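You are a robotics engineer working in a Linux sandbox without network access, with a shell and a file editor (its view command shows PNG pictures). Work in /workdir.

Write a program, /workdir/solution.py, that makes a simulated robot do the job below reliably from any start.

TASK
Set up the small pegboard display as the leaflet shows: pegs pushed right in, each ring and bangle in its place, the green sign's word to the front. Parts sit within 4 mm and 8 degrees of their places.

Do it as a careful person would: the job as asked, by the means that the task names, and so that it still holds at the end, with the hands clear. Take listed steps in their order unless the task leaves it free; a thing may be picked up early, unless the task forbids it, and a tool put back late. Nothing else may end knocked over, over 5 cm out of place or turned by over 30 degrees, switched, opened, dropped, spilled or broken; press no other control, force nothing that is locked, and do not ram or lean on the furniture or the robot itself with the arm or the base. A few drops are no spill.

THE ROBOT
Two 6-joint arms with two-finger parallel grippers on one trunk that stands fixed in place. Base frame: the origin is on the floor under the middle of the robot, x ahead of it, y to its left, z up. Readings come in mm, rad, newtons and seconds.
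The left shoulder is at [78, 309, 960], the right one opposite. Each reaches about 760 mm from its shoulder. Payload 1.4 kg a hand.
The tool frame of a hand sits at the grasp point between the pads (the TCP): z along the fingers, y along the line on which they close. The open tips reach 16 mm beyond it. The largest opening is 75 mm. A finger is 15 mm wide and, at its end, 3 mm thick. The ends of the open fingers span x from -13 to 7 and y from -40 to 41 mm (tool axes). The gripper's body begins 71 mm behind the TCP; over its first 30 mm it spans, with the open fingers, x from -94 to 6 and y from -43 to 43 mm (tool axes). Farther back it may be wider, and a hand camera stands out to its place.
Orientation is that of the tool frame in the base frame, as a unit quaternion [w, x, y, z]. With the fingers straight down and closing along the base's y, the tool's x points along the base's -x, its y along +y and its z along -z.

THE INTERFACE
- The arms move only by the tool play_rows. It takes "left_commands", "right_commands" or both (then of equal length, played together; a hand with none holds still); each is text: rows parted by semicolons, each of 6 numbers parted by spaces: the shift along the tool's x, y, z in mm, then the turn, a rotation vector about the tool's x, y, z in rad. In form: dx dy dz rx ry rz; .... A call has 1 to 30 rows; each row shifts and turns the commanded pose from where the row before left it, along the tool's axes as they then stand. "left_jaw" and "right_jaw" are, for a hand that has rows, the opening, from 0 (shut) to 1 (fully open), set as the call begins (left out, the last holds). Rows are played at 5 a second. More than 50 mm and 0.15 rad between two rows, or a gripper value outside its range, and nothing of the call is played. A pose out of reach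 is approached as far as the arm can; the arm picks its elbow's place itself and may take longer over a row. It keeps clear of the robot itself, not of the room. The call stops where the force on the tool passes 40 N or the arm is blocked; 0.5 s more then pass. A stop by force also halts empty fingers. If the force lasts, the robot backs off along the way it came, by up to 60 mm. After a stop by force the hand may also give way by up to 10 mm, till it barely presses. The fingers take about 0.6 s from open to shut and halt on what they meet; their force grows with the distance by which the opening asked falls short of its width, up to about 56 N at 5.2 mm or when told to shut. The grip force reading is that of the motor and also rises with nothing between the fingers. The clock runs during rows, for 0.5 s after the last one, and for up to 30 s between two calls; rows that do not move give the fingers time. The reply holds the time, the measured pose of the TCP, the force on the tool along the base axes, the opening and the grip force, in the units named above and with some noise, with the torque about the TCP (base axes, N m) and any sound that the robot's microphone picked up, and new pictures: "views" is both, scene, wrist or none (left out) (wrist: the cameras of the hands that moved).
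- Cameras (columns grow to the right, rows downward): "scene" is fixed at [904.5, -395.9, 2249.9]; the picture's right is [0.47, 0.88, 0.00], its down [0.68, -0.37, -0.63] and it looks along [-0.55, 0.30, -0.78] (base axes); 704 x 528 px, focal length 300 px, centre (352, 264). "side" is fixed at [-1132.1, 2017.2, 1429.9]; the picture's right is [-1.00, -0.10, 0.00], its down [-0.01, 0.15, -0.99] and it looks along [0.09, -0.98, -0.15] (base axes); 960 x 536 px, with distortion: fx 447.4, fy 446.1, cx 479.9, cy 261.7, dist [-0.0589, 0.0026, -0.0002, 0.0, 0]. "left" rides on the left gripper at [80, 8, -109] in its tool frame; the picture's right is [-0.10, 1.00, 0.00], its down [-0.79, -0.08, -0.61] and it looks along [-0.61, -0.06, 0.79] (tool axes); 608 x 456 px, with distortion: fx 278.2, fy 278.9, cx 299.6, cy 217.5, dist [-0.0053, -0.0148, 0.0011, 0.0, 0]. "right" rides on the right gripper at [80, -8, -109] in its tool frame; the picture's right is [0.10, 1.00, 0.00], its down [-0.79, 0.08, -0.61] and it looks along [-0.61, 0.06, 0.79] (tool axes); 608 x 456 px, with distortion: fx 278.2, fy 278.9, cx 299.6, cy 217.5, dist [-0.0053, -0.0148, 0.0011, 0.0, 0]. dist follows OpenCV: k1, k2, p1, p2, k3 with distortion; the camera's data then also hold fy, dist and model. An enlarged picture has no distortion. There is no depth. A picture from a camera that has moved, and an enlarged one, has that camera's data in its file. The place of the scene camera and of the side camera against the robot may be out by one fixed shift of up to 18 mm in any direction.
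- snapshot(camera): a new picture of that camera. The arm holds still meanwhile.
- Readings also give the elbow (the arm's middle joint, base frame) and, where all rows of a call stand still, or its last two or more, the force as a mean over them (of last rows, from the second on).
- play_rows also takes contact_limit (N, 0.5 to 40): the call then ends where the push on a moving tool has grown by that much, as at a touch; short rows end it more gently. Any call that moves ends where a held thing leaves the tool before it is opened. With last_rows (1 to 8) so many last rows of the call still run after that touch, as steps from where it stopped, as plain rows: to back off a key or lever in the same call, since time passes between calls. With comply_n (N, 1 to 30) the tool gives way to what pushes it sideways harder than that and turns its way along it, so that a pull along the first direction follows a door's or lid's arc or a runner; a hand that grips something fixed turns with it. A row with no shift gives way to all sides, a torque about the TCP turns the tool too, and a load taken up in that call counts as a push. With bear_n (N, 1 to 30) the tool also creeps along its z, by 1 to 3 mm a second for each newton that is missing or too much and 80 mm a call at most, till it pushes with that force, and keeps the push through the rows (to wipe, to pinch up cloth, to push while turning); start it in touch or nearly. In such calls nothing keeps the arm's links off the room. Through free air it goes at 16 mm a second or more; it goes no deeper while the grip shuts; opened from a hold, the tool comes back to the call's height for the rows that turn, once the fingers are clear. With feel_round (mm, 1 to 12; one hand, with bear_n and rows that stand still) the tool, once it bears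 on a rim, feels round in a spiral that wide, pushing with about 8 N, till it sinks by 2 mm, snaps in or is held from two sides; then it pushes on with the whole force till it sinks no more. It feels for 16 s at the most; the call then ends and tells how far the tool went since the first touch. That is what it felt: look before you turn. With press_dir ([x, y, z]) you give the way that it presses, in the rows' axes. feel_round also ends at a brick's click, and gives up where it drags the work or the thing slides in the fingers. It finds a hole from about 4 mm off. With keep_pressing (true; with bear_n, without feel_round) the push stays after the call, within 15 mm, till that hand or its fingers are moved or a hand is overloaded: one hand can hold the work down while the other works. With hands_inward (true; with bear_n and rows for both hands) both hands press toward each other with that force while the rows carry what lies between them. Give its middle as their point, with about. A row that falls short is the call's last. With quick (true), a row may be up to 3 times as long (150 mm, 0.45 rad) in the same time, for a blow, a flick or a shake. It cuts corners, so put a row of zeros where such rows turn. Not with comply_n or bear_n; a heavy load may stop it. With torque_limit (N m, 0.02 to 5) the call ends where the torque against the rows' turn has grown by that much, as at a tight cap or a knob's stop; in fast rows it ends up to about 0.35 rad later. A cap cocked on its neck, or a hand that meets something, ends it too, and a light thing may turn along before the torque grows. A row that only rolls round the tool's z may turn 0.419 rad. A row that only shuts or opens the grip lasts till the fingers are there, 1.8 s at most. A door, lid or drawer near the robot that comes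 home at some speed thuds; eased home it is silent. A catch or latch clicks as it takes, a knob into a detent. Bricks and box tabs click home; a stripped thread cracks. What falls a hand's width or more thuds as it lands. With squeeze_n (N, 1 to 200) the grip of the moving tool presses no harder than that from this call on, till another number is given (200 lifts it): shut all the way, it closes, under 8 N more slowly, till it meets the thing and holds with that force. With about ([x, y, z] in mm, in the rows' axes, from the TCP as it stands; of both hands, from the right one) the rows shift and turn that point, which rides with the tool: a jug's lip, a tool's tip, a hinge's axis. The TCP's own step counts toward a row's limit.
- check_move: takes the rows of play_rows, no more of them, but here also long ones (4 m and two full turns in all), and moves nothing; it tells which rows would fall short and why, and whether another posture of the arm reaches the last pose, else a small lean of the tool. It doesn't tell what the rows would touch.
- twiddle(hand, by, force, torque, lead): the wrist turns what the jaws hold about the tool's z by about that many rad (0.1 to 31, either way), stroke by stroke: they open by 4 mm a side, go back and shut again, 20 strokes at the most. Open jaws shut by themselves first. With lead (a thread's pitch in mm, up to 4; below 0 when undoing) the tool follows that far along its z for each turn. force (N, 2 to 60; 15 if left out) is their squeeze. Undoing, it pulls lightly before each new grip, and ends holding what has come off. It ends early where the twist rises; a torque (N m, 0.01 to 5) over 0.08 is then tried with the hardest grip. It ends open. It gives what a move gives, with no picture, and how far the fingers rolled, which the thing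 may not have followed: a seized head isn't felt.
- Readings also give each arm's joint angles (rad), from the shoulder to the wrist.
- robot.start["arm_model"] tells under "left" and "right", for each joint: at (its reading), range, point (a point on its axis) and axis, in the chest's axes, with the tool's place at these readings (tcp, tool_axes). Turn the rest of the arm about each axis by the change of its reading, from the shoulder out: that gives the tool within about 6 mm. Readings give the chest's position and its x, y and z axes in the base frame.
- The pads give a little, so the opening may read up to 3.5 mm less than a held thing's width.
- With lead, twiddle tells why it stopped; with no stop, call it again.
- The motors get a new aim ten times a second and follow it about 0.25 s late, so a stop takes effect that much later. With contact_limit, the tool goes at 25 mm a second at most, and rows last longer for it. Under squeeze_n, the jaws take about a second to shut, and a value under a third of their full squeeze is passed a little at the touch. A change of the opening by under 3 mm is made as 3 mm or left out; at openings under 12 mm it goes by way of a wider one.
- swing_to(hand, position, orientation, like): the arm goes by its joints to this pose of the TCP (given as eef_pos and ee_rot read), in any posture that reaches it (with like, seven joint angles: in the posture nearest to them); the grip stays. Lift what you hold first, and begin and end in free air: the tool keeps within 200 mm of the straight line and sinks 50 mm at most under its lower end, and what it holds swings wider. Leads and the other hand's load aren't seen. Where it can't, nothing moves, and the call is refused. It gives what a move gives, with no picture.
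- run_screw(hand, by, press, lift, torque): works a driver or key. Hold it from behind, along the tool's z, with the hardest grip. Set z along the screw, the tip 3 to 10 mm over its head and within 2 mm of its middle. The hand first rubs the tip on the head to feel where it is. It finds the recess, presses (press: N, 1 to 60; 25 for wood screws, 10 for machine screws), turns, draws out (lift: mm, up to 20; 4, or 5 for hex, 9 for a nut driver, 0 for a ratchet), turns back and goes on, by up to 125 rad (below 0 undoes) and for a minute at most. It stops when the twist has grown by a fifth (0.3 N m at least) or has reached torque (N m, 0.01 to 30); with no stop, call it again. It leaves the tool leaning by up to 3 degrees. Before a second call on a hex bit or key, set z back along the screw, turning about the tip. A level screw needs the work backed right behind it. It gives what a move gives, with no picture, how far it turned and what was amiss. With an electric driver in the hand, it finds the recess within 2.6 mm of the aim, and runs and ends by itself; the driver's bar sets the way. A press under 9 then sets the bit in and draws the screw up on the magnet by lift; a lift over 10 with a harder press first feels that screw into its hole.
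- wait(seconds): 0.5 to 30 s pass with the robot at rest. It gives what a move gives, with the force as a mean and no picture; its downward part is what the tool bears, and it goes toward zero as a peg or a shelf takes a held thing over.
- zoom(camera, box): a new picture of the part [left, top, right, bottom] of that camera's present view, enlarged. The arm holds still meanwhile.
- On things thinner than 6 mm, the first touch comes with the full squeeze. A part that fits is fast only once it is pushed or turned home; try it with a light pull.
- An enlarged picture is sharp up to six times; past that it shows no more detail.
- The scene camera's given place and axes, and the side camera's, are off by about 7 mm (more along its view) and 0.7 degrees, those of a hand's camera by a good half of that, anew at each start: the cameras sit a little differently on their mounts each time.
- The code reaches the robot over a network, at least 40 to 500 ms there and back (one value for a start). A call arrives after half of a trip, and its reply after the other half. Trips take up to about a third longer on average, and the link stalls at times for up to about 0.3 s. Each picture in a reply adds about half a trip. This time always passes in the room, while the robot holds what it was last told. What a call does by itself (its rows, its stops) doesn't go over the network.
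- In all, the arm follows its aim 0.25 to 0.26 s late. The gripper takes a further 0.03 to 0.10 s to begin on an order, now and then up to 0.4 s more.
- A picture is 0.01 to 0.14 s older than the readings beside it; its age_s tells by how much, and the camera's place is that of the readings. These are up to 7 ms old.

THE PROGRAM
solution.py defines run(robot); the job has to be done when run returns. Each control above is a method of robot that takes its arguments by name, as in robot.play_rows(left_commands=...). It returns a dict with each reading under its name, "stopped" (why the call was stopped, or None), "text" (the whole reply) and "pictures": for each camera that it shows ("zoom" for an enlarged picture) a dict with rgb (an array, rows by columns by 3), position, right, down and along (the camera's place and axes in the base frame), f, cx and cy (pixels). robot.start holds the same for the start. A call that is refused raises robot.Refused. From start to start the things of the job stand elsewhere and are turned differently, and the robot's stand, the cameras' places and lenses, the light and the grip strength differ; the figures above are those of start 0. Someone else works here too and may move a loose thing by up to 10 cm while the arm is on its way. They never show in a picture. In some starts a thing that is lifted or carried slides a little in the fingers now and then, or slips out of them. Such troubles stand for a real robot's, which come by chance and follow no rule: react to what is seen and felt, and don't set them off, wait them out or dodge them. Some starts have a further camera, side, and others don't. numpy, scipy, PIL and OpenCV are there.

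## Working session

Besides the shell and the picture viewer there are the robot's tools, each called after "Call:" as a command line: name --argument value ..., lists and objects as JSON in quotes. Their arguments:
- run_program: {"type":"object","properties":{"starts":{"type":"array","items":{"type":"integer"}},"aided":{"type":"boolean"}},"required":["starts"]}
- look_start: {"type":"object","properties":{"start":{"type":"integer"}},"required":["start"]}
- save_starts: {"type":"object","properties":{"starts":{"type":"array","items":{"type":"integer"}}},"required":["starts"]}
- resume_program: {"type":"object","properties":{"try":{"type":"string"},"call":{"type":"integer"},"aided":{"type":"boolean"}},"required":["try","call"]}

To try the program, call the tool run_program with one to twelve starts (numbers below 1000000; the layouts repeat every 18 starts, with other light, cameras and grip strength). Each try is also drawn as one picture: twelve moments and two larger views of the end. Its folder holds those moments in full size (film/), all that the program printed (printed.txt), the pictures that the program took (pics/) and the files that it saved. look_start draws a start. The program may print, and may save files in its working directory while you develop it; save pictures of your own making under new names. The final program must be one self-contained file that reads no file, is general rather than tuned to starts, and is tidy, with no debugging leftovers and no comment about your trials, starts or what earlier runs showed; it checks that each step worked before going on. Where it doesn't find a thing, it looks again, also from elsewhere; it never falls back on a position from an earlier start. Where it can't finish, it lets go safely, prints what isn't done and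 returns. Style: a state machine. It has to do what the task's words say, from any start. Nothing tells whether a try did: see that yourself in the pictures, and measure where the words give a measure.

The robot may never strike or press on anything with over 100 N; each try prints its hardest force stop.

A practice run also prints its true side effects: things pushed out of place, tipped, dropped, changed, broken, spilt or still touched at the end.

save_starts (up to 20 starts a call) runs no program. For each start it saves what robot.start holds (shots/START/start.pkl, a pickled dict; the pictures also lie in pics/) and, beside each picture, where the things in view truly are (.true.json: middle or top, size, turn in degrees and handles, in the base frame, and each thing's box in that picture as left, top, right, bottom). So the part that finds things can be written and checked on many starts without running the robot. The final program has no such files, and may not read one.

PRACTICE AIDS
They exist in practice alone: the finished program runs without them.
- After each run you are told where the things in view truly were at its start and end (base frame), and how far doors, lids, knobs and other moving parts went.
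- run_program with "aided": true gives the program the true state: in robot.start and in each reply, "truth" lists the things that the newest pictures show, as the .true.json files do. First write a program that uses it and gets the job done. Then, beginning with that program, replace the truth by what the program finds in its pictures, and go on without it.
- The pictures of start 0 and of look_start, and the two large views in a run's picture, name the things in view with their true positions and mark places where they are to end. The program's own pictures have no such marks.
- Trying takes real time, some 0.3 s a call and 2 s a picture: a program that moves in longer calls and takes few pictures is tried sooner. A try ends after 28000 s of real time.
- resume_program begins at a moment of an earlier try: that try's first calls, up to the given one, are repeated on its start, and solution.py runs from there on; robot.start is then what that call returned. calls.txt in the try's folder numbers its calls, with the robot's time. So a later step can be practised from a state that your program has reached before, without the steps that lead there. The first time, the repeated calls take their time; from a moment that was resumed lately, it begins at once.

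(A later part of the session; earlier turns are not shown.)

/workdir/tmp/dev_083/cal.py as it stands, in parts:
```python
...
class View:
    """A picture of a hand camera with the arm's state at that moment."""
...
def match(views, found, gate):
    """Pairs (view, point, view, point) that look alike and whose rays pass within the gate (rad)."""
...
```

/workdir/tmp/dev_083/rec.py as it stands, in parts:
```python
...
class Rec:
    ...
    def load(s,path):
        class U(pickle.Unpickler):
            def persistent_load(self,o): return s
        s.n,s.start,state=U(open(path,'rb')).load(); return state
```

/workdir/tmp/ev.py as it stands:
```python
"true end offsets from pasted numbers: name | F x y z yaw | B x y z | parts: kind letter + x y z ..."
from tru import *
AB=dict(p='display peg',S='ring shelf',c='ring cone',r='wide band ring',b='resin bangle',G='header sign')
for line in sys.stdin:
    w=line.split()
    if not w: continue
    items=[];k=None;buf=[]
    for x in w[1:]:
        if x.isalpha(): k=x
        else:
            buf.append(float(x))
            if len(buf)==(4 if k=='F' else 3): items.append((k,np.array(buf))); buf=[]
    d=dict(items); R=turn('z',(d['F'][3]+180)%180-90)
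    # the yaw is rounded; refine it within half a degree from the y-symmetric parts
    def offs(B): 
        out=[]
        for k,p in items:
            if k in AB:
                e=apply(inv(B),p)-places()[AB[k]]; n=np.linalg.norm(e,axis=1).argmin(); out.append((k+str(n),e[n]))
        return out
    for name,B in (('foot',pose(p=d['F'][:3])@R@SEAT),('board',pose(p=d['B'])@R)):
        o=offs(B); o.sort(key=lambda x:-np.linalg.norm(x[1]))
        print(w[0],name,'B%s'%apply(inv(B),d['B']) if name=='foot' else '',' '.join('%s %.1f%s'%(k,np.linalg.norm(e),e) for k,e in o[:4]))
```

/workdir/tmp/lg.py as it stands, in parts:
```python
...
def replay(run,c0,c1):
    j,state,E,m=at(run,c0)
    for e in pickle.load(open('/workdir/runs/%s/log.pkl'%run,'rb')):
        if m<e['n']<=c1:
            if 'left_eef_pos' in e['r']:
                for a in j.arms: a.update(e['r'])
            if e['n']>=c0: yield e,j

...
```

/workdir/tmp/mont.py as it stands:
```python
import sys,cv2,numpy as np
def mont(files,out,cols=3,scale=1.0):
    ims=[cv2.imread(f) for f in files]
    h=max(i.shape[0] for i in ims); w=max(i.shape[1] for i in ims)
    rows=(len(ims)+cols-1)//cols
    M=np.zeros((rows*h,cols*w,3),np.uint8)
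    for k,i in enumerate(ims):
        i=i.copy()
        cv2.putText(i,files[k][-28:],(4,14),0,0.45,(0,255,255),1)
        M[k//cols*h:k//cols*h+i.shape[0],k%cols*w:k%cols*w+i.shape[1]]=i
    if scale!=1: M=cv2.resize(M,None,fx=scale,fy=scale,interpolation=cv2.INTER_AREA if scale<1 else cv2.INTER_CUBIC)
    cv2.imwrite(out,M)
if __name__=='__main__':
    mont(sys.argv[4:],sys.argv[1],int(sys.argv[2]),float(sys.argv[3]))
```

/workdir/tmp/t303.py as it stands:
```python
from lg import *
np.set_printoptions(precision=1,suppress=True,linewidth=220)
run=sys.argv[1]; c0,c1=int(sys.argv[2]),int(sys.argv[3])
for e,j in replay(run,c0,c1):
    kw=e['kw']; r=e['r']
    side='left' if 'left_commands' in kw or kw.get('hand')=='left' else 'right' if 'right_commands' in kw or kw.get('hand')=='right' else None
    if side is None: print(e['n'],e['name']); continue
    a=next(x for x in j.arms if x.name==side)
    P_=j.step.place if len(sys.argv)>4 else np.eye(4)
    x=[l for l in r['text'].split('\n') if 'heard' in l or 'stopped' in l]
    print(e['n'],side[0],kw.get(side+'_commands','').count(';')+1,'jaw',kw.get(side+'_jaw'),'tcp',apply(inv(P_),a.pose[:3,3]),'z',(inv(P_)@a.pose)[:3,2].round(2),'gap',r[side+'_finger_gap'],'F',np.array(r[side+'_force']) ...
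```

View /workdir/tmp/m.png

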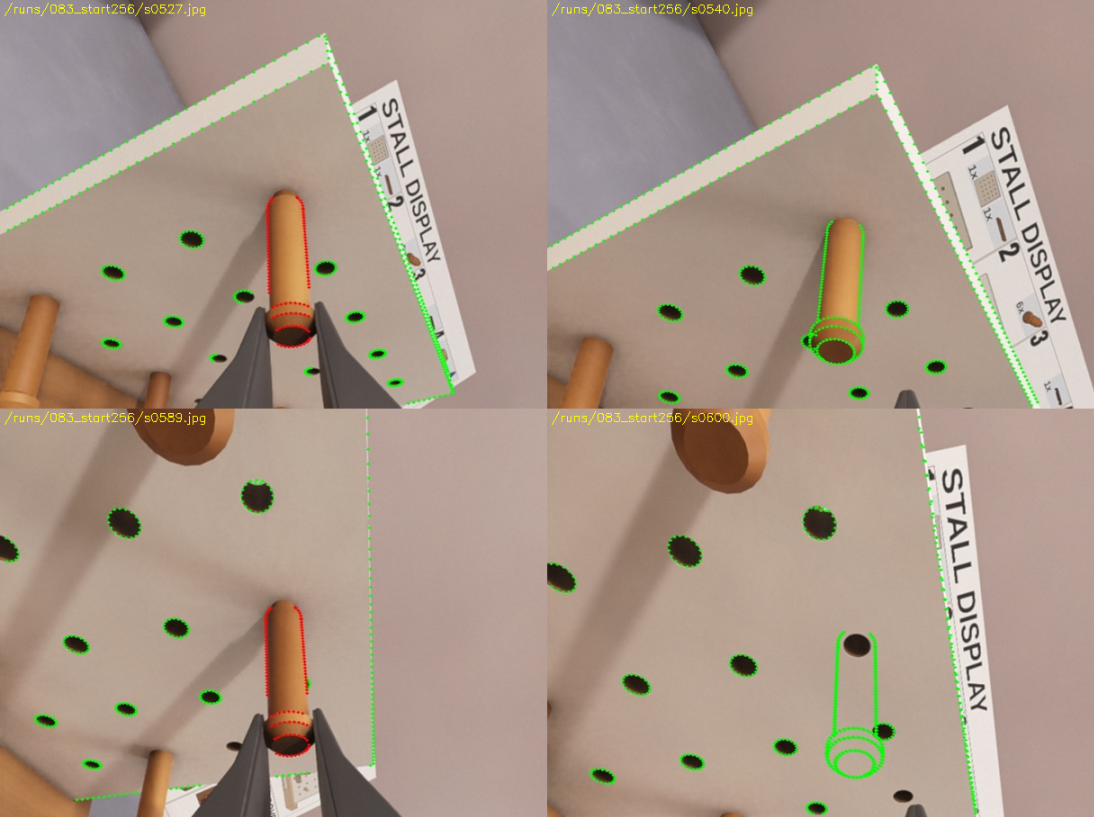

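```bash
cd /workdir/tmp && export OMP_NUM_THREADS=1 OPENBLAS_NUM_THREADS=1 && cat >> lg.py <<'EOF'
def views_in(run,c0,c1):
    "job at the mark before c0 and the views taken between two calls"
    f='/workdir/runs/'+run; log=pickle.load(open(f+'/log.pkl','rb'))
    pics=sorted([p for p in glob.glob(f+'/pics/*.json') if not os.path.basename(p).startswith('000_')],key=lambda p:int(os.path.basename(p).split('_')[0]))
    shots=[e['n'] for e in log if e['name'] in('zoom','snapshot')]; names=dict(zip(shots,pics[-len(shots):])); out={}
    for e,j in replay(run,c0,c1):
        if e['n'] in names:
            p=names[e['n']]; d=json.load(open(p)); d['rgb']=cv2.imread(p[:-4]+'png')[...,::-1]
            out[e['n']]=View(next(a for a in j.arms if a.name==e['kw']['camera']),d)
    return j,out
EOF
cat > t307.py <<'EOF'
from lg import *
j,V=views_in('083_start256',604,658)
ks=[k for k in V if 620<k<700]; print(ks)
for k in ks[:6]: cv2.imwrite('v%d.png'%k,V[k].rgb[...,::-1])
from mont import mont
mont(['v%d.png'%k for k in ks[:6]],'m.png',3,0.8)
EOF
python t307.py
```

```text
[623, 626, 629, 633, 636, 639, 642, 646, 650, 654, 658]
```

View /workdir/tmp/m.png

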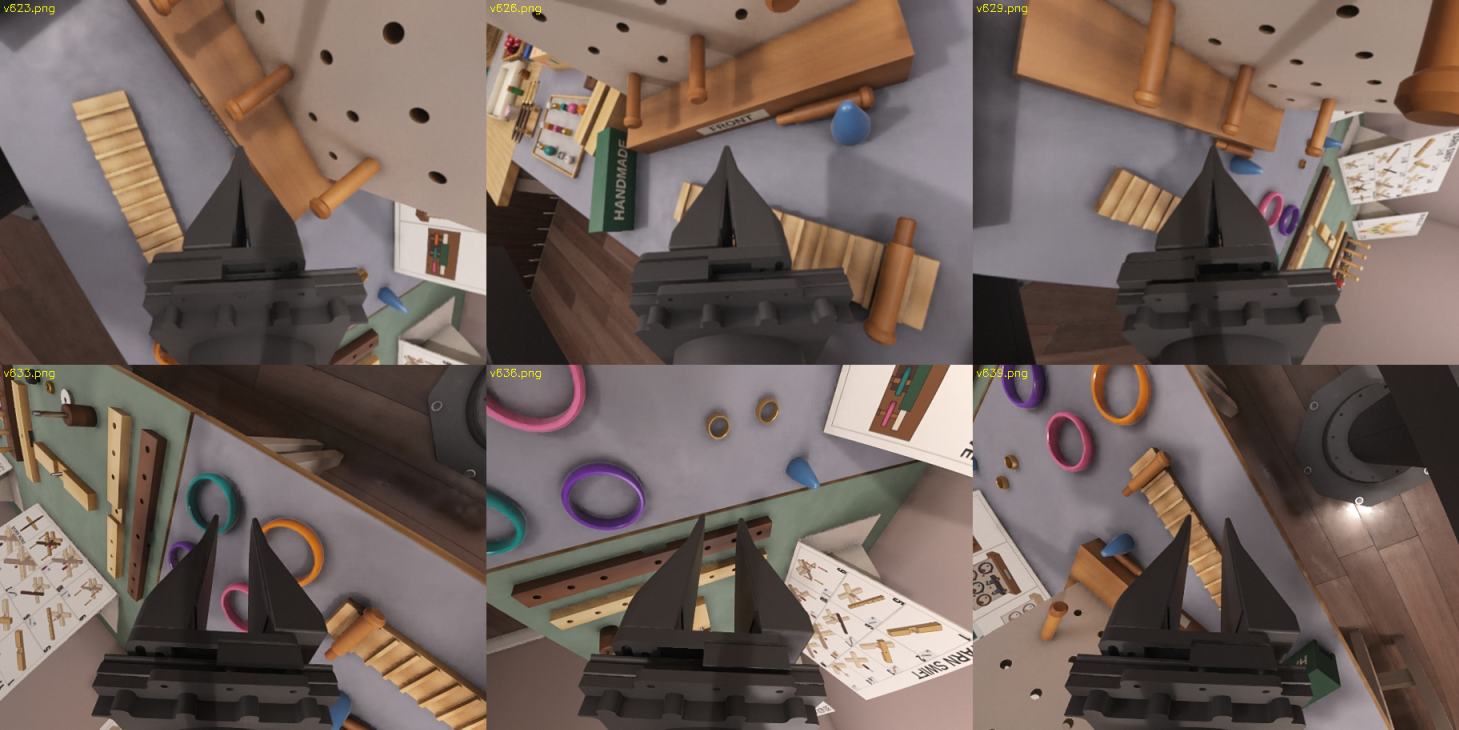

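```bash
cd /workdir && for s in 233 234; do echo == $s; n=$(grep -n "left the tool" runs/083_start$s/log.txt | head -1 | cut -d: -f1); sed -n "$((n-7)),$((n+16))p" runs/083_start$s/log.txt | cut -c1-150; done; echo == 219; n=$(grep -n "TROUBLE" runs/083_start219/log.txt | head -1 | cut -d: -f1); sed -n "$((n-12)),$((n+10))p" runs/083_start219/log.txt | cut -c1-150
```

```text
== 233
[191] PREPARE board 800s
[191] CHOOSE board 801s
[191] PICK board 801s
[197]   sight board   sup 0.83/0.87 n 538 d [ 0.2  0.5 -0.2] [ 0.  0. -0.] 
[200]   sight board   sup 0.84/0.89 n 542 d [-0.1 -0.2 -0. ] [ 0. -0.  0.] 
[202]   settle 1.05 in 1
[203]   grip left 17.9
[204]   ! left stopped in row 13 (left hand): the held thing left the tool; the commanded pose is now the measured one stopped in row 13 (left hand): 
[204]   TROUBLE the left arm was held up ['pick', 'withdraw', 'move']
[204]   by left 3
[204] RECOVER board 826s
[206] SEARCH board 829s
[220] CHOOSE board 859s
[220] PICK board 859s
[225]   sight board   sup 0.83/0.92 n 499 d [-0.8 -0.  -0.5] [-0.3  0.1  0.3] 
[228]   sight board   sup 0.85/0.87 n 501 d [-0.  -0.3 -0.6] [ 0. -0. -0.] 
[235]   settle 3.03 in 6
[236]   grip left 17.9
[238]   by left 7
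[238] CARRY board 883s
[240] PLACE board 886s
[245]   sight foot   sup 0.98/0.99 n 235 d [-0.   1.9 -0.2] [0.2 0.2 0.1] 
[245]   sight board held  sup 0.94/0.98 n 462 d [-2.2  0.1 -0.4] [-0.1  0.1  0.3] 
[248]   sight foot   sup 0.81/0.98 n 235 d [ 0.3 -0.1 -0.2] [ 0.1 -0.1  0. ] 
== 234
[169] PREPARE board 795s
[169] CHOOSE board 796s
[169] PICK board 796s
[175]   sight board   sup 0.85/0.88 n 524 d [1.4 3.7 2.1] [-0.  -0.1  0.1] 
[178]   sight board   sup 0.87/0.87 n 519 d [-0.1 -0.6 -0.3] [-0.  0. -0.] 
[184]   settle 0.53 in 5
[185]   grip left 17.9
[186]   ! left stopped in row 13 (left hand): the held thing left the tool; the commanded pose is now the measured one stopped in row 13 (left hand): 
[186]   TROUBLE the left arm was held up ['pick', 'withdraw', 'move']
[186]   by left 3
[186] RECOVER board 826s
[188] SEARCH board 830s
[200] CHOOSE board 859s
[200] PICK board 859s
[205]   sight board   sup 0.84/0.95 n 497 d [-2.7 -0.8  2.1] [0.6 0.2 1.2] 
[208]   sight board   sup 0.86/0.96 n 498 d [-0.  -0.  -0.1] [ 0. -0.  0.] 
[212]   settle 1.02 in 3
[213]   grip left 17.9
[215]   by left 2
[215] CARRY board 883s
[217] PLACE board 886s
[222]   sight foot   sup 0.78/0.98 n 172 d [ 0.2 -0.7 -0.3] [ 0.  -0.1 -0.3] 
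[222]   sight board held  sup 0.95/0.93 n 414 d [0.7 0.5 0. ] [ 0.3  0.  -0.4] 
[225]   sight foot   sup 0.86/0.97 n 191 d [ 0.6 -0.3  0.4] [ 0.3 -0.4  0.2] 
== 219
[98]   sight cone held  sup 0.97/0.97 n 72 d [-0.1 -0.1  0.3] [ 0.1 -0.  -0.1] 
[100]   settle 1.15 in 2
[102]   sight cone held  sup 0.96/0.96 n 72 d [-0.  -0.   0.1] [ 0.  0. -0.] 
[104]   settle 0.79 in 1
[107]   settle 0.94 in 3
[113]   sight cone   sup 1.00/0.97 n 97 d [-0.8  0.4  1.2] [ 0.2 -0.1  0. ] 
[113] CHOOSE cone 743s
[113] PREPARE cone 743s
[113] SLIDE board 744s
[118]   sight foot  FAILED sup 0.17/0.22 n 190 d [-1.8 -2.1 -0.1] [ 0.1 -0.  -4.2] 
[118]   sight foot  FAILED sup 0.20/0.25 n 194 d [ -8.2 -20.5   0.3] [-0.  -0.1 -4.3] 
[118]   sight foot  FAILED sup 0.57/0.63 n 183 d [ -7.7 -23.1  -1.1] [-0.1  0.9  0.7] 
[118]   TROUBLE the foot is not where it was ['slide', 'approach']
[118]   foot [580.26 120.83   1.07] goal [596.   150.83  28.  ]
[118] RECOVER board 753s
[119] SEARCH board 754s
[130] CHOOSE board 777s
[130] PREPARE board 777s
[130] SLIDE board 803s
[134]   sight foot   sup 1.00/1.00 n 153 d [ 0.4  0.  -0.8] [-0.1  0.1 -0.2] 
[137]   sight foot   sup 1.00/1.00 n 172 d [0.2 0.2 0.4] [-0.1 -0.2  0.1] 
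[140]   settle 0.97 in 2
[142]   grip left 18.7
```

```bash
cd /workdir && echo == 221; n=$(grep -n "TROUBLE" runs/083_start221/log.txt | head -1 | cut -d: -f1); sed -n "$((n-30)),$((n+24))p" runs/083_start221/log.txt | grep -v "sight board\|sight shelf" | cut -c1-140; echo == 230; n=$(grep -n "TROUBLE" runs/083_start230/log.txt | head -1 | cut -d: -f1); sed -n "$((n-12)),$((n+45))p" runs/083_start230/log.txt | grep -v "sight board\|sight shelf" | cut -c1-140
```

```text
== 221
[801] PICK cone 1778s
[806]   sight cone   sup 0.90/0.57 n 51 d [ 1.6 -0.8  0.2] [ 0.  0. -0.] 
[809]   sight cone   sup 0.90/0.88 n 42 d [-0.1  0.1  0.9] [ 0.  0. -0.] 
[813]   settle 0.69 in 3
[814]   grip left 26.5
[816]   by left 2
[816] CARRY cone 1798s
[818]   sight cone held  sup 0.72/0.72 n 29 d [1.8 0.7 0.8] [-0.  -7.8 -0. ] 
[818] PLACE cone 1802s
[822]   sight cone held  sup 0.96/0.96 n 28 d [ 0.1  0.  -0.1] [0.  0.1 0. ] 
[825]   sight cone held FAILED sup 0.00/0.00 n 0 d [0. 0. 0.] [0. 0. 0.] 
[829]   settle 0.75 in 3
[839]   settle 0.77 in 10
[842]   settle 2.42 in 3
[848] CHECK cone 1853s
[851]   sight cone   sup 0.99/0.99 n 89 d [ 1.8 -1.6  0.7] [ 4.6 -2.6  0.1] 
[855]   sight cone   sup 0.98/0.97 n 86 d [-1.7  1.1  0.9] [-1.1 -3.1 -0. ] 
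[855]   misfit 1.6 mm 6.7 deg [ 0.12 -0.46  1.58]
[855] CHOOSE cone 1866s
[855] PICK cone 1866s
[861]   sight cone  FAILED sup 0.00/0.00 n 0 d [0. 0. 0.] [0. 0. 0.] 
[864]   sight cone  FAILED sup 0.00/0.00 n 5 d [0. 0. 0.] [-0. -0. -0.] 
[864]   TROUBLE the cone is not where it was ['pick', 'approach']
[864] RECOVER cone 1879s
[865] SEARCH cone 1880s
[872]   sight cone   sup 0.97/0.96 n 96 d [ 0.1 -1.   0.2] [-0.   0.9  0. ] 
[872] CHOOSE cone 1889s
[872] PICK cone 1889s
[876]   sight cone  FAILED sup 0.82/0.82 n 22 d [0.5 1.  0. ] [ 0.2 -0.4  0. ] 
[879]   sight cone  FAILED sup 0.00/0.75 n 12 d [0.5 0.3 0. ] [ 0.3 -0.2 -0. ] 
[883]   settle 0.84 in 3
[884]   grip left 26.5
[889]   settle 0.71 in 4
[890]   by left 1
[890] CARRY cone 1910s
[892]   sight cone held  sup 1.00/1.00 n 32 d [-1.   0.9 -1.4] [-0.1  8.3 -0.1] 
[892] PLACE cone 1917s
[895]   sight cone held  sup 0.52/0.52 n 31 d [2.  0.1 0.8] [-0.1 -8.4 -0.1] 
[898]   sight cone held FAILED sup 0.42/0.42 n 31 d [ 0.1 -0.   0.1] [-0.1 -0.3 -0. ] 
[901]   settle 0.79 in 2
[904]   settle 2.03 in 3
[910]   sight cone   sup 0.87/0.59 n 54 d [-0.2 -0.1  1.8] [-0.2 -0.1 -0. ] 
[910] CHOOSE cone 1942s
[910] PICK cone 1942s
[914]   sight cone   sup 0.98/0.50 n 54 d [ 0.2 -0.  -0.4] [0. 0. 0.] 
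== 230
[732] PICK cone 1534s
[736]   sight cone   sup 0.90/0.42 n 50 d [-0.3 -1.3  0. ] [-0.  -0.1 -0. ] 
[739]   sight cone   sup 0.85/0.64 n 47 d [ 0.1 -0.2  0.6] [ 0.  -0.2 -0.1] 
[741]   settle 0.97 in 1
[742]   grip left 26.5
[744]   by left 2
[744] CARRY cone 1546s
[746]   sight cone held  sup 0.56/0.56 n 25 d [-0.1  0.3 -0.1] [-0. -0. -0.] 
[746] PLACE cone 1552s
[749]   sight cone held  sup 0.62/0.62 n 40 d [4.2 0.2 3.3] [ -0.1 -15.5  -0.1] 
[749]   TROUBLE the cone has shifted in the hand ['place']
[749] RECOVER cone 1559s
[750] CARRY cone 1560s
[752]   sight cone held  sup 0.60/0.60 n 40 d [-0.5 -0.3  0.2] [ 0.   0.1 -0. ] 
[752] PLACE cone 1564s
[755]   sight cone held FAILED sup 0.35/0.35 n 57 d [-0.4 -0.6 -0. ] [-0.   0.4 -0.1] 
[758]   sight cone held FAILED sup 0.35/0.35 n 49 d [-0.4 -0.5 -0. ] [0.  0.2 0. ] 
[760]   settle 0.78 in 1
[770]   settle 1.24 in 10
[773]   settle 3.27 in 3
[779] CHECK cone 1598s
[782]   sight cone   sup 0.99/0.99 n 95 d [-0.   0.3  2.7] [ 3.9 -9.6 -0. ] 
[786]   sight cone   sup 1.00/1.00 n 94 d [-0.3  1.1 -0. ] [0.1 0.6 0. ] 
[786]   misfit 3.0 mm 9.9 deg [0.34 1.48 2.62]
[786] CHOOSE cone 1610s
[786] PICK cone 1610s
[790]   sight cone   sup 0.98/0.89 n 54 d [-0.2  0.4  0. ] [-0.2 -0.  -0. ] 
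[793]   sight cone   sup 0.80/0.63 n 51 d [-0.6 -0.6  0.2] [-1.5 -0.6 -0. ] 
[796]   settle 0.59 in 2
[797]   grip left 27.0
[802]   settle 1.38 in 4
[803]   by left 3
[803] CARRY cone 1632s
[805]   sight cone held  sup 0.74/0.74 n 34 d [ 0.8  0.3 -0.1] [-0.   0.2 -0. ] 
[805] PLACE cone 1637s
[808]   sight cone held FAILED sup 0.50/0.50 n 26 d [ 4.1 -0.4 -1. ] [ 0.1 -0.1  0. ] 
[811]   sight cone held  sup 0.73/0.73 n 26 d [ 0.3  0.1 -0.2] [ 0. -0.  0.] 
[815]   settle 0.66 in 3
[817]   settle 0.50 in 2
[820]   settle 1.24 in 3
[826] CHECK cone 1660s
[829]   sight cone   sup 0.99/0.99 n 81 d [1.4 1.1 0.3] [0.6 0.  0. ] 
```

```bash
cd /workdir/tmp && export OMP_NUM_THREADS=1 OPENBLAS_NUM_THREADS=1 && A=../runs/083_start221; B=../runs/083_start230; python mont.py m.png 3 0.8 $A/s0818.jpg $A/s0822.jpg $A/s0892.jpg $B/s0746.jpg $B/s0749.jpg $B/s0805.jpg; python t303.py 083_start233 201 206;  python t303.py 083_start233 235 239; python t303.py 083_start234 184 188; python t303.py 083_start234 212 216; grep -n "def careful_fit" -B3 -A32 ../dev/see.py
```

```text
201 l 8 jaw None tcp [648.8 212.8 972.3] z [ 0.8 -0.1 -0.6] gap 48.3 F [ 0.4 -0.9  2.1] t 348.4 []
202 l 2 jaw None tcp [646.  212.4 967.5] z [ 0.8 -0.1 -0.6] gap 48.3 F [-3.2  0.4 -0.9] t 349.4 []
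203 l 6 jaw 0.0 tcp [645.9 212.6 967.6] z [ 0.8 -0.1 -0.6] gap 17.9 F [ 1.2 -0.4  0.9] t 351.2 []
204 l 13 jaw None tcp [ 661.9  211.  1055. ] z [ 0.9 -0.2 -0.5] gap 0.0 F [ 0.   0.2 -0.5] t 354.5 ['stopped in row 13 (left hand): the held thing left the tool; the commanded pose is now the measured one']
205 l 12 jaw None tcp [ 676.   209.7 1106.1] z [ 0.9 -0.2 -0.3] gap 0.0 F [ 4.9 -0.9  0.7] t 357.5 []
206 l 7 jaw 0.6666666666666666 tcp [ 676.3  210.2 1103.8] z [ 0.9 -0.2 -0.3] gap 49.6 F [ 4.9 -0.3  1.8] t 359.4 []
235 l 2 jaw None tcp [632.7 214.2 964.7] z [ 0.8 -0.1 -0.6] gap 49.6 F [ 3.6  0.1 -1.2] t 425.1 []
236 l 6 jaw 0.0 tcp [632.8 214.4 964.3] z [ 0.8 -0.1 -0.6] gap 17.9 F [0.6 0.2 0.3] t 426.9 []
237 l 13 jaw None tcp [ 634.2  214.  1006.5] z [ 0.8 -0.1 -0.6] gap 17.9 F [ 0.6  0.6 -9.4] t 430.1 []
238 l 2 jaw None tcp [ 633.5  213.5 1016.5] z [ 0.8 -0.1 -0.6] gap 17.9 F [-6.2  1.3 -9.1] t 431.1 []
239 l 3 jaw None tcp [ 634.6  213.2 1017.7] z [ 0.8 -0.1 -0.6] gap 17.9 F [-0.7  0.4 -5.9] t 432.2 []
184 l 2 jaw None tcp [645.1 288.  970.2] z [ 0.8 -0.1 -0.6] gap 48.4 F [ 6.1 -0.5  1.9] t 366.0 []
185 l 6 jaw 0.0 tcp [644.9 288.3 969.8] z [ 0.8 -0.1 -0.6] gap 17.9 F [-0.9 -0.2  0.3] t 367.9 []
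186 l 14 jaw None tcp [ 665.3  288.9 1050.7] z [ 0.9 -0.1 -0.5] gap 0.0 F [ 0.3 -0.4  0.3] t 371.5 ['stopped in row 13 (left hand): the held thing left the tool; the commanded pose is now the measured one']
187 l 13 jaw None tcp [ 680.9  289.9 1104.1] z [ 0.9 -0.1 -0.3] gap 0.0 F [ 1.7  0.5 -0.6] t 374.9 []
188 l 7 jaw 0.6666666666666666 tcp [ 680.9  290.9 1104.6] z [ 0.9 -0.1 -0.3] gap 49.8 F [-3.9 -0.5 -2. ] t 377.0 []
212 l 2 jaw None tcp [650.9 286.8 968.6] z [ 0.7 -0.1 -0.7] gap 49.8 F [ 4.  -0.3 -0.5] t 437.5 []
213 l 6 jaw 0.0 tcp [650.9 286.8 968. ] z [ 0.7 -0.1 -0.7] gap 17.9 F [-3.2 -0.7  0.2] t 439.4 []
214 l 13 jaw None tcp [ 654.6  285.  1023.2] z [ 0.8 -0.1 -0.7] gap 17.9 F [-9.1  0.1 -7.6] t 442.8 []
215 l 2 jaw None tcp [ 652.7  284.5 1027.6] z [ 0.8 -0.1 -0.7] gap 17.9 F [ 1.8  1.2 -3.5] t 443.9 []
216 l 4 jaw None tcp [ 654.3  284.  1027.6] z [ 0.8 -0.1 -0.7] gap 17.9 F [-2.3  0.  -5.6] t 445.5 []
241-    return Fit(T, len(J), *(float(np.mean((strength * near).max(1) > 0.2)) for strength in (suited, plain)))
242-
243-
244:def careful_fit(shape, colour, start, views, freedom, reach, boxes, frame, variants):
245-    """A fit that, unless it is beyond doubt, is weighed against blind ones and against those from varied poses."""
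246-    def fitted(T, search, blind=False):
247-        return fit(shape, colour, T, views, freedom, search, boxes, T @ inv(start) @ frame, blind)
248-
249-    def worth(f):
250-        moves = np.linalg.norm(f.pose[:3, 3] - start[:3, 3])
251-        return f.merit + 0.03 * (f is first) - 0.03 * min(moves / reach, 2) - (f.seen < 0.6 * first.seen)
252-
253-    first = fitted(start, reach)
254-    if first.merit > 0.93 or not first.seen:
255-        return first
256-    rivals = [first, fitted(start, 2.0, True), fitted(first.pose, 1.0, True), fitted(start, reach, True)]
257-    best = max(rivals, key=worth)
258-    if best.merit < 0.93:
259-        rivals += [fitted(T, 4.0, first.support < 0.6) for T in variants(best)]
260-    return max(rivals, key=worth)
```

View /workdir/tmp/m.png

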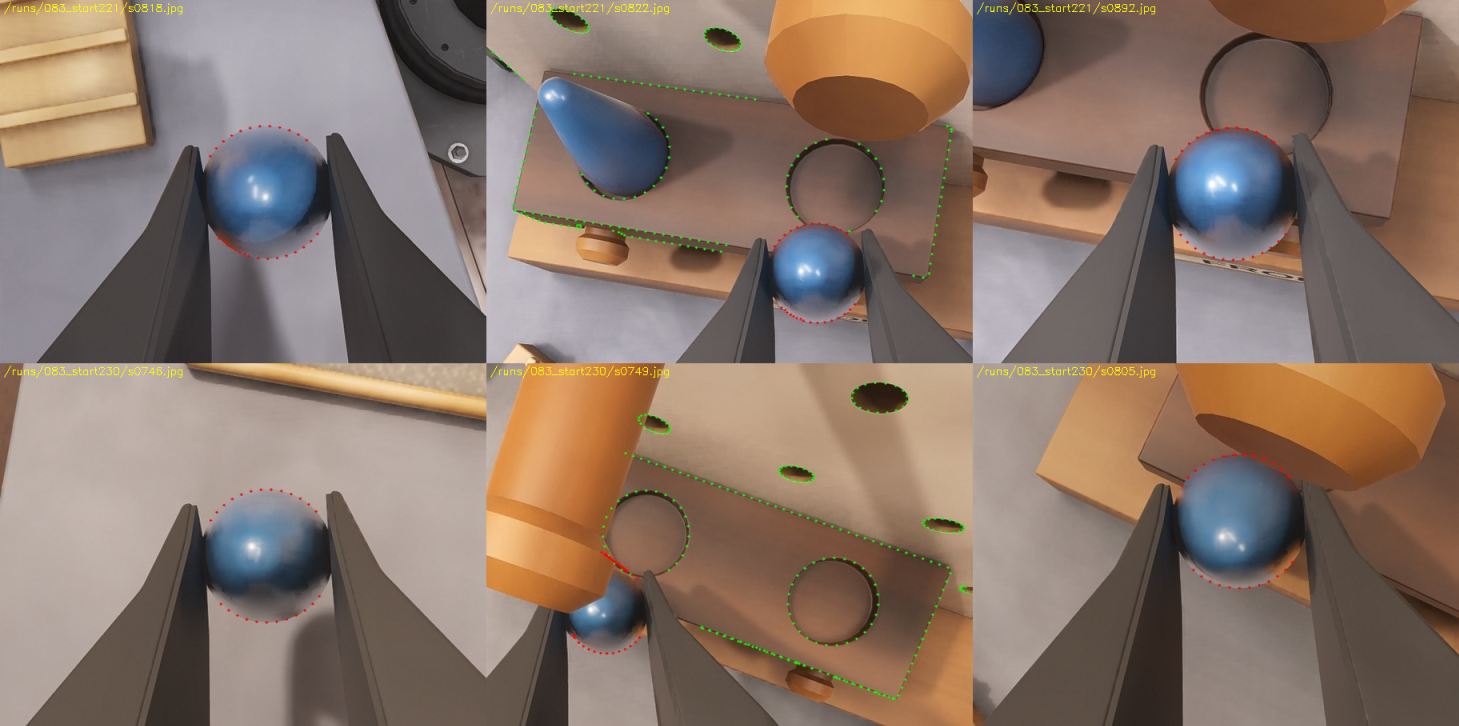

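```bash
cd /workdir/tmp && export OMP_NUM_THREADS=1 OPENBLAS_NUM_THREADS=1 && cat > t308.py <<'EOF'
import re,glob,pickle,numpy as np,sys
sys.path.insert(0,'/workdir/dev')
np.set_printoptions(precision=1,suppress=True,linewidth=220)
for f in sorted(glob.glob('/workdir/runs/07[79]_*/log.txt')+glob.glob('/workdir/runs/08*/log.txt')+glob.glob('/workdir/runs/060_start44/log.txt')):
    L=open(f).read().split('\n'); k=next((i for i,l in enumerate(L) if 'PICK board' in l),None)
    if k is None: continue
    g=next(((i,re.match(r'\[(\d+)\]   grip (\w+)',l)) for i,l in enumerate(L) if i>k and re.match(r'\[(\d+)\]   grip (\w+)',l)),None)
    if not g: continue
    n,side=int(g[1][1]),g[1][2]; by=next(l for l in L[g[0]:] if ' by ' in l).split()[-1]
    try: log={e['n']:e for e in pickle.load(open(f[:-3]+'pkl','rb'))}
    except Exception: continue
    r=log[n]['r']; r2=log[n+1]['r']
    print(f.split('/')[3][4:],side[0],by,'F%.0f'%r[side+'_gripper_force'],np.array(r[side+'_eef_pos']).round().astype(int),'dz %.0f'%(r2[side+'_eef_pos'][2]-r[side+'_eef_pos'][2]),'SLIP' if r2['stopped'] else '',end=' | ')
EOF
python t308.py | fold -w 230
```

```text
start44 l 2 F53 [362 367 957] dz 62 SLIP | start143 l 3 F55 [647 228 964] dz 38  | start144 l 2 F56 [654 295 977] dz 51  | start145 l 2 F59 [474 364 969] dz 44  | start146 l 2 F59 [475 273 976] dz 45  | start147 l 3 F50 [553 432 9
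68] dz 40  | start148 l 3 F58 [451 270 975] dz 47  | start149 l 3 F57 [493 304 963] dz 44  | start150 l 2 F58 [426 368 970] dz 45  | start151 l 2 F54 [460 285 964] dz 43  | start152 l 2 F53 [359 368 958] dz 44  | start153 l 2 F60 
[537 302 966] dz 44  | start155 l 2 F58 [409 298 967] dz 42  | start156 l 2 F54 [516 325 981] dz 46  | start157 l 2 F55 [480 361 974] dz 44  | start161 l 3 F55 [647 228 964] dz 41  | start158 l 2 F58 [486 410 961] dz 40  | start15
9 l 2 F52 [448 303 991] dz 47  | start160 l 7 F56 [464 406 966] dz 44  | start170 l 2 F53 [360 367 957] dz 43  | start174 l 2 F54 [512 326 983] dz 45  | start179 l 3 F55 [646 228 962] dz 42  | start190 l 7 F51 [531 266 970] dz 44 
 | start199 l 2 F60 [474 362 970] dz 44  | start200 l 2 F59 [474 270 976] dz 45  | start201 l 3 F50 [555 431 970] dz 41  | start202 l 2 F58 [452 270 974] dz 45  | start203 l 7 F57 [478 309 963] dz 44  | start210 l 2 F54 [514 327 9
82] dz 47  | start226 l 7 F51 [528 267 971] dz 45  | start204 l 2 F58 [423 369 968] dz 43  | start205 l 3 F54 [458 286 962] dz 44  | start206 l 2 F53 [359 350 958] dz 43  | start207 l 3 F61 [536 301 965] dz 41  | start209 l 2 F58 
[410 298 968] dz 44  | start211 l 2 F55 [480 363 972] dz 45  | start212 l 2 F58 [486 412 961] dz 42  | start214 l 16 F56 [451 408 970] dz 44  | start215 l 3 F55 [647 227 964] dz 41  | start216 l 2 F57 [655 294 978] dz 52  | start2
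20 l 2 F58 [452 272 974] dz 45  | start217 l 2 F59 [474 363 969] dz 45  | start218 l 2 F59 [474 272 977] dz 46  | start219 l 3 F50 [554 430 972] dz 44  | start221 l 3 F56 [493 304 964] dz 44  | start228 l 2 F54 [512 328 984] dz 45
  | start230 l 2 F58 [486 412 961] dz 39  | start231 l 3 F52 [453 301 994] dz 49  | start233 l 3 F55 [645 227 962] dz 87 SLIP | start234 l 3 F56 [654 296 978] dz 82 SLIP | start238 l 2 F58 [452 271 973] dz 46  | start244 l 10 F50 
[519 269 970] dz 43  | start256 l 2 F58 [451 270 974] dz 46  | 
```

```bash
cd /workdir/tmp && cat > t083.txt <<'EOF'
238 F 527 45 757 -68 B 533 48 864 p 470 120 809 504 37 810 538 -47 855 470 119 945 503 36 945 537 -48 945 S 484 77 818 c 470 112 846 498 44 846 r 470 112 856 497 44 856 b 535 -50 830 466 115 920 498 36 920
218 F 491 -5 757 -78 B 498 -4 864 p 468 -9 810 485 -98 855 448 78 945 466 -10 945 484 -98 945 S 455 34 818 c 448 71 846 463 -1 846 r 447 71 856 462 -1 856 b 481 -98 830 445 76 920 464 -11 920 479 -99 920
230 F 540 77 757 -69 B 547 79 864 p 486 153 810 518 68 809 550 -16 855 484 151 945 516 68 945 549 -17 945 S 499 109 818 c 511 77 846 486 142 846 r 486 142 856 511 77 856 b 544 -17 830 481 151 920 512 68 920
234 F 541 99 757 -58 B 546 103 864 p 520 86 810 567 11 855 471 162 945 519 86 945 566 10 945 S 493 121 818 c 512 92 846 474 152 846 r 512 92 856 b 565 8 830 469 160 920 515 86 920 562 9 920 G 545 101 990
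244 F 551 -236 757 -121 B 557 -240 864 p 577 -146 810 530 -224 810 483 -300 855 576 -146 945 529 -222 944 482 -299 944 S 551 -183 818 c 533 -213 846 570 -153 846 r 569 -153 856 533 -213 856 b 479 -297 830 572 -143 920 525 -218 920
233 F 578 28 757 -44 B 582 33 864 p 496 74 809 560 11 809 625 -52 854 496 72 944 559 10 944 624 -53 944 S 525 40 818 c 499 67 846 550 16 846 r 499 66 856 b 622 -56 830 494 69 920 556 8 920 620 -54 920
217 F 505 94 757 -72 B 512 95 864 p 455 172 809 483 86 809 510 1 855 454 171 945 481 86 945 509 0 945 S 465 128 817 c 454 162 846 477 92 846 r 454 162 856 476 92 856 b 505 -2 830 450 171 920 476 86 920
219 F 614 162 757 -60 B 620 166 864 p 548 228 809 594 150 810 638 74 855 547 227 944 592 150 944 638 72 944 S 567 187 818 c 550 217 846 586 156 846 b 634 73 830 546 226 920 590 146 920 635 70 920 G 619 165 990
221 F 539 21 757 -74 B 546 24 864 p 491 101 809 516 15 809 541 -71 855 489 102 945 515 15 945 540 -71 945 S 500 57 817 c 510 22 846 490 91 846 b 538 -72 830 485 102 920 511 15 920 536 -73 920 G 544 24 990
231 F 537 10 757 -76 B 544 11 864 p 492 90 809 514 3 809 536 -84 855 490 91 944 513 3 945 535 -84 944 S 499 46 817 c 508 9 846 491 79 846 r 490 79 856 b 532 -86 830 487 91 920 510 2 920 532 -87 920
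EOF
python ev.py < t083.txt | cut -c1-200;  for s in 238 218 230 234 244 233 217 219 221 231; do echo $s $(grep "inspect" ../runs/083_start$s/log.txt | tail -1 | sed 's/.*inspect//;s/peg //g'); done; cat tru.py | head -30
```

```text
238 foot B[-1.6  0.5  0.5] b1 4.1[-3.   2.5 -1. ] b0 3.9[-3.1 -2.2 -1. ] p4 3.6[-3.4  0.6 -1. ] p5 3.5[-3.3  0.  -1. ]
238 board  b0 3.5[-1.5 -2.8 -1.5] c0 3.3[ 1.1  1.9 -2.5] r0 3.3[ 1.1  1.9 -2.5] c1 3.0[ 1.6  0.4 -2.5]
218 foot B[-1.2 -0.5  0.5] b2 4.2[-4.   0.5 -1. ] p5 4.1[-3.9  0.5 -1. ] p4 3.4[-3.2  0.3 -1. ] r0 3.2[ 0.   2.5 -2. ]
218 board  c0 4.3[ 2.2  2.8 -2.5] r0 4.1[ 1.2  3.  -2.5] b2 3.4[-2.8  1.  -1.5] c1 3.4[ 1.9  1.2 -2.5]
230 foot B[-1.  -0.6  0.5] p3 3.7[-3.5 -0.8 -1. ] p4 3.5[-3.4  0.2 -1. ] p5 3.3[-3. -1. -1.] b3 3.0[-2.7  0.8 -1. ]
230 board  c1 3.4[ 1.2  2.  -2.5] r1 3.4[ 1.2  2.  -2.5] b1 2.9[-1.1  2.3 -1.5] p4 2.9[-2.4  0.8 -1.5]
234 foot B[-1.9  0.7  0.5] p5 4.1[-3.7  1.3 -1. ] p3 3.9[-3.7  0.5 -1. ] G0 3.9[-3.8 -0.4  0.7] b2 3.8[-2.6  2.5 -1. ]
234 board  c0 2.8[ 0.4 -1.3 -2.5] c1 2.7[ 0.8 -0.3 -2.5] r1 2.7[ 0.8 -0.3 -2.5] S0 2.6[ 0.1 -1.6 -2. ]
244 foot B[-1.  -0.3  0.5] p5 4.9[-4.4  0.5 -2. ] b1 4.9[-4.3  2.  -1. ] p4 4.4[-3.8  0.7 -2. ] b3 3.3[-3.   0.6 -1. ]
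244 board  b1 4.3[-3.3  2.4 -1.5] p5 4.3[-3.4  0.8 -2.5] p4 3.9[-2.8  1.  -2.5] c1 3.2[ 1.   1.8 -2.5]
233 foot B[-1.9  0.6  0.5] p5 4.6[-4.1  0.6 -2. ] p4 4.5[-3.9  1.2 -2. ] b2 3.9[-2.6  2.8 -1. ] p3 3.7[-3.1 -0.4 -2. ]
233 board  c0 4.1[ 2.3  2.3 -2.5] c1 3.5[ 1.   2.2 -2.5] r0 3.4[ 1.6  1.6 -2.5] p5 3.3[-2.2  0.  -2.5]
217 foot B[-1.3 -1.2  0.5] b1 3.3[-2.8  1.4 -1. ] p5 3.2[-3.  -0.6 -1. ] p4 3.2[-3.  -0.2 -1. ] c1 3.0[ 0.  -2.2 -2. ]
217 board  b1 3.3[-1.5  2.6 -1.5] S0 3.3[ 1.   0.9 -3. ] c1 3.0[ 1.3 -1.  -2.5] c0 2.8[ 1.   0.6 -2.5]
219 foot B[-1.1  0.5  0.5] p3 3.8[-3.3 -0.2 -2. ] p4 3.5[-2.8  0.6 -2. ] b3 3.1[ 0.1  2.9 -1. ] p5 2.8[-2.   0.1 -2. ]
219 board  p3 3.4[-2.2 -0.7 -2.5] c0 3.1[ 0.4 -1.8 -2.5] b3 3.1[ 1.1  2.5 -1.5] p4 3.1[-1.7  0.1 -2.5]
221 foot B[-0.7  1.   0.5] p3 4.0[-3.5  1.6 -1. ] b0 3.7[-2.3  2.7 -1. ] G0 3.1[-2.6  1.5  0.7] p4 2.8[-2.5  0.8 -1. ]
221 board  p3 3.2[-2.8  0.7 -1.5] S0 3.1[ 0.4 -0.6 -3. ] p0 2.9[-1.1 -0.8 -2.5] b0 2.9[-1.6  1.8 -1.5]
231 foot B[-1.2 -0.7  0.5] p3 4.3[-3.8 -0.  -2. ] c1 3.7[-1.1 -3.  -2. ] r0 3.7[-1.7 -2.7 -2. ] c0 3.6[-0.7 -2.9 -2. ]
231 board  p3 3.6[-2.5  0.7 -2.5] c0 3.4[ 0.5 -2.2 -2.5] c1 3.4[ 0.1 -2.2 -2.5] r0 3.2[-0.4 -2.  -2.5]
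238 board 0.9/0 1.8/4 1.4/3 1.2/3 1.3/3 1.4/2 1.6/2 shelf 2.4/2 cone 2.1/0 cone 1.7/0 ring 0.9/2 ring 0.8/1 orange 2.2/2 teal 2.4/2 pink 1.9/2 purple 2.0/2 sign 1.5/0
218 board 2.0/1 1.8/4 1.2/3 1.2/3 1.2/2 0.8/2 2.2/2 shelf 2.5/2 cone 2.4/1 cone 1.7/0 ring 0.5/0 ring 0.1/2 orange 2.0/3 teal 3.1/2 pink 0.8/2 purple 2.2/2 sign 2.0/1
230 board 1.4/1 2.0/4 1.0/4 1.6/3 1.4/3 2.4/3 0.9/3 shelf 2.8/3 cone 1.6/1 cone 3.0/2 ring 0.6/0 ring 0.8/1 orange 1.7/1 teal 3.0/2 pink 2.4/2 purple 2.6/2 sign 3.1/0
234 board 1.7/1 1.9/3 2.0/3 1.6/3 1.6/3 1.4/3 1.3/3 shelf 2.0/2 cone 1.9/1 cone 2.0/1 ring 0.5/1 ring 0.5/2 orange 2.4/1 teal 1.4/3 pink 1.8/2 purple 1.3/2 sign 1.9/0
244 board 1.2/1 1.6/2 1.2/2 1.6/3 1.3/3 1.7/3 2.0/3 shelf 2.0/2 cone 1.8/0 cone 2.2/1 ring 0.1/1 ring 0.2/3 orange 2.3/2 teal 3.7/3 pink 2.7/2 purple 1.8/3 sign 0.8/1
233 board 1.8/1 2.0/2 1.6/3 1.4/2 1.2/2 2.0/3 1.4/2 shelf 4.0/2 cone 2.7/0 cone 2.0/0 ring 1.0/1 ring 0.8/3 orange 3.7/1 teal 2.1/1 pink 2.6/3 purple 2.8/1 sign 3.9/1
217 board 1.1/1 1.9/4 1.6/3 1.3/3 1.2/2 1.9/3 1.4/3 shelf 3.7/2 cone 1.4/1 cone 1.9/1 ring 0.4/1 ring 0.7/1 orange 2.7/2 teal 3.0/2 pink 2.7/2 purple 1.4/2 sign 1.7/1
219 board 1.9/1 1.5/3 1.3/4 1.3/3 1.2/3 1.2/3 2.7/3 shelf 2.4/2 cone 2.0/0 cone 1.3/0 ring 0.6/0 ring 0.3/1 orange 3.3/1 teal 2.0/2 pink 1.3/2 purple 2.9/2 sign 0.5/0
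221 board 1.1/1 1.9/4 1.8/4 1.3/3 1.1/3 1.0/3 2.1/2 shelf 2.7/3 cone 1.5/0 cone 2.2/1 ring 0.3/1 ring 0.3/1 orange 2.4/2 teal 2.2/2 pink 1.5/3 purple 2.5/2 sign 1.1/0
231 board 1.2/1 1.9/3 2.0/3 1.3/3 1.1/3 1.0/3 1.1/2 shelf 2.5/3 cone 2.1/1 cone 2.2/0 ring 0.3/1 ring 0.3/2 orange 2.0/2 teal 1.6/3 pink 2.0/3 purple 1.8/2 sign 0.8/0
"true offsets of all mounted things in the board's frame"
import sys,pickle; sys.path.insert(0,'/workdir/dev')
from job import *
np.set_printoptions(precision=1,suppress=True,linewidth=200)
def places():
    d={'display peg':[peg_place(h) for h in PEG_HOLES],'ring shelf':[SHELF_PLACE],'ring cone':[SHELF_PLACE@r for r in RECESSES],
       'wide band ring':[SHELF_PLACE@r@RING_PLACE for r in RECESSES],'resin bangle':[bangle_place(c) for c in BANGLE_HOLES],'header sign':[SIGN_PLACE]}
    return {k:np.array([T[:3,3] for T in v]) for k,v in d.items()}
def offsets(truth):
    f=[t for t in truth if t['name']=='display foot']; b=[t for t in truth if t['name']=='small pegboard']
    if not f or not b: return []
    B=pose(p=b[0]['centre'])@turn('z',(f[0]['yaw']+180)%180-90)
    out=[]
    for t in truth:
        if t['name'] in places() and 'centre' in t:
            p=apply(inv(B),t['centre']); d=p-places()[t['name']]; k=np.linalg.norm(d,axis=1).argmin()
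            if np.linalg.norm(d[k])<15: out.append((t['name'],k,d[k]))
    return out
if __name__=='__main__':
    for e in pickle.load(open('/workdir/runs/%s/log.pkl'%sys.argv[1],'rb')):
        if e['r'].get('truth') and int(sys.argv[3])<=e['n']<=int(sys.argv[4]):
            o=[x for x in offsets(e['r']['truth']) if sys.argv[2] in x[0]]
            if o: print(e['n'],*['%d%s'%(k,d) for _,k,d in o])
```

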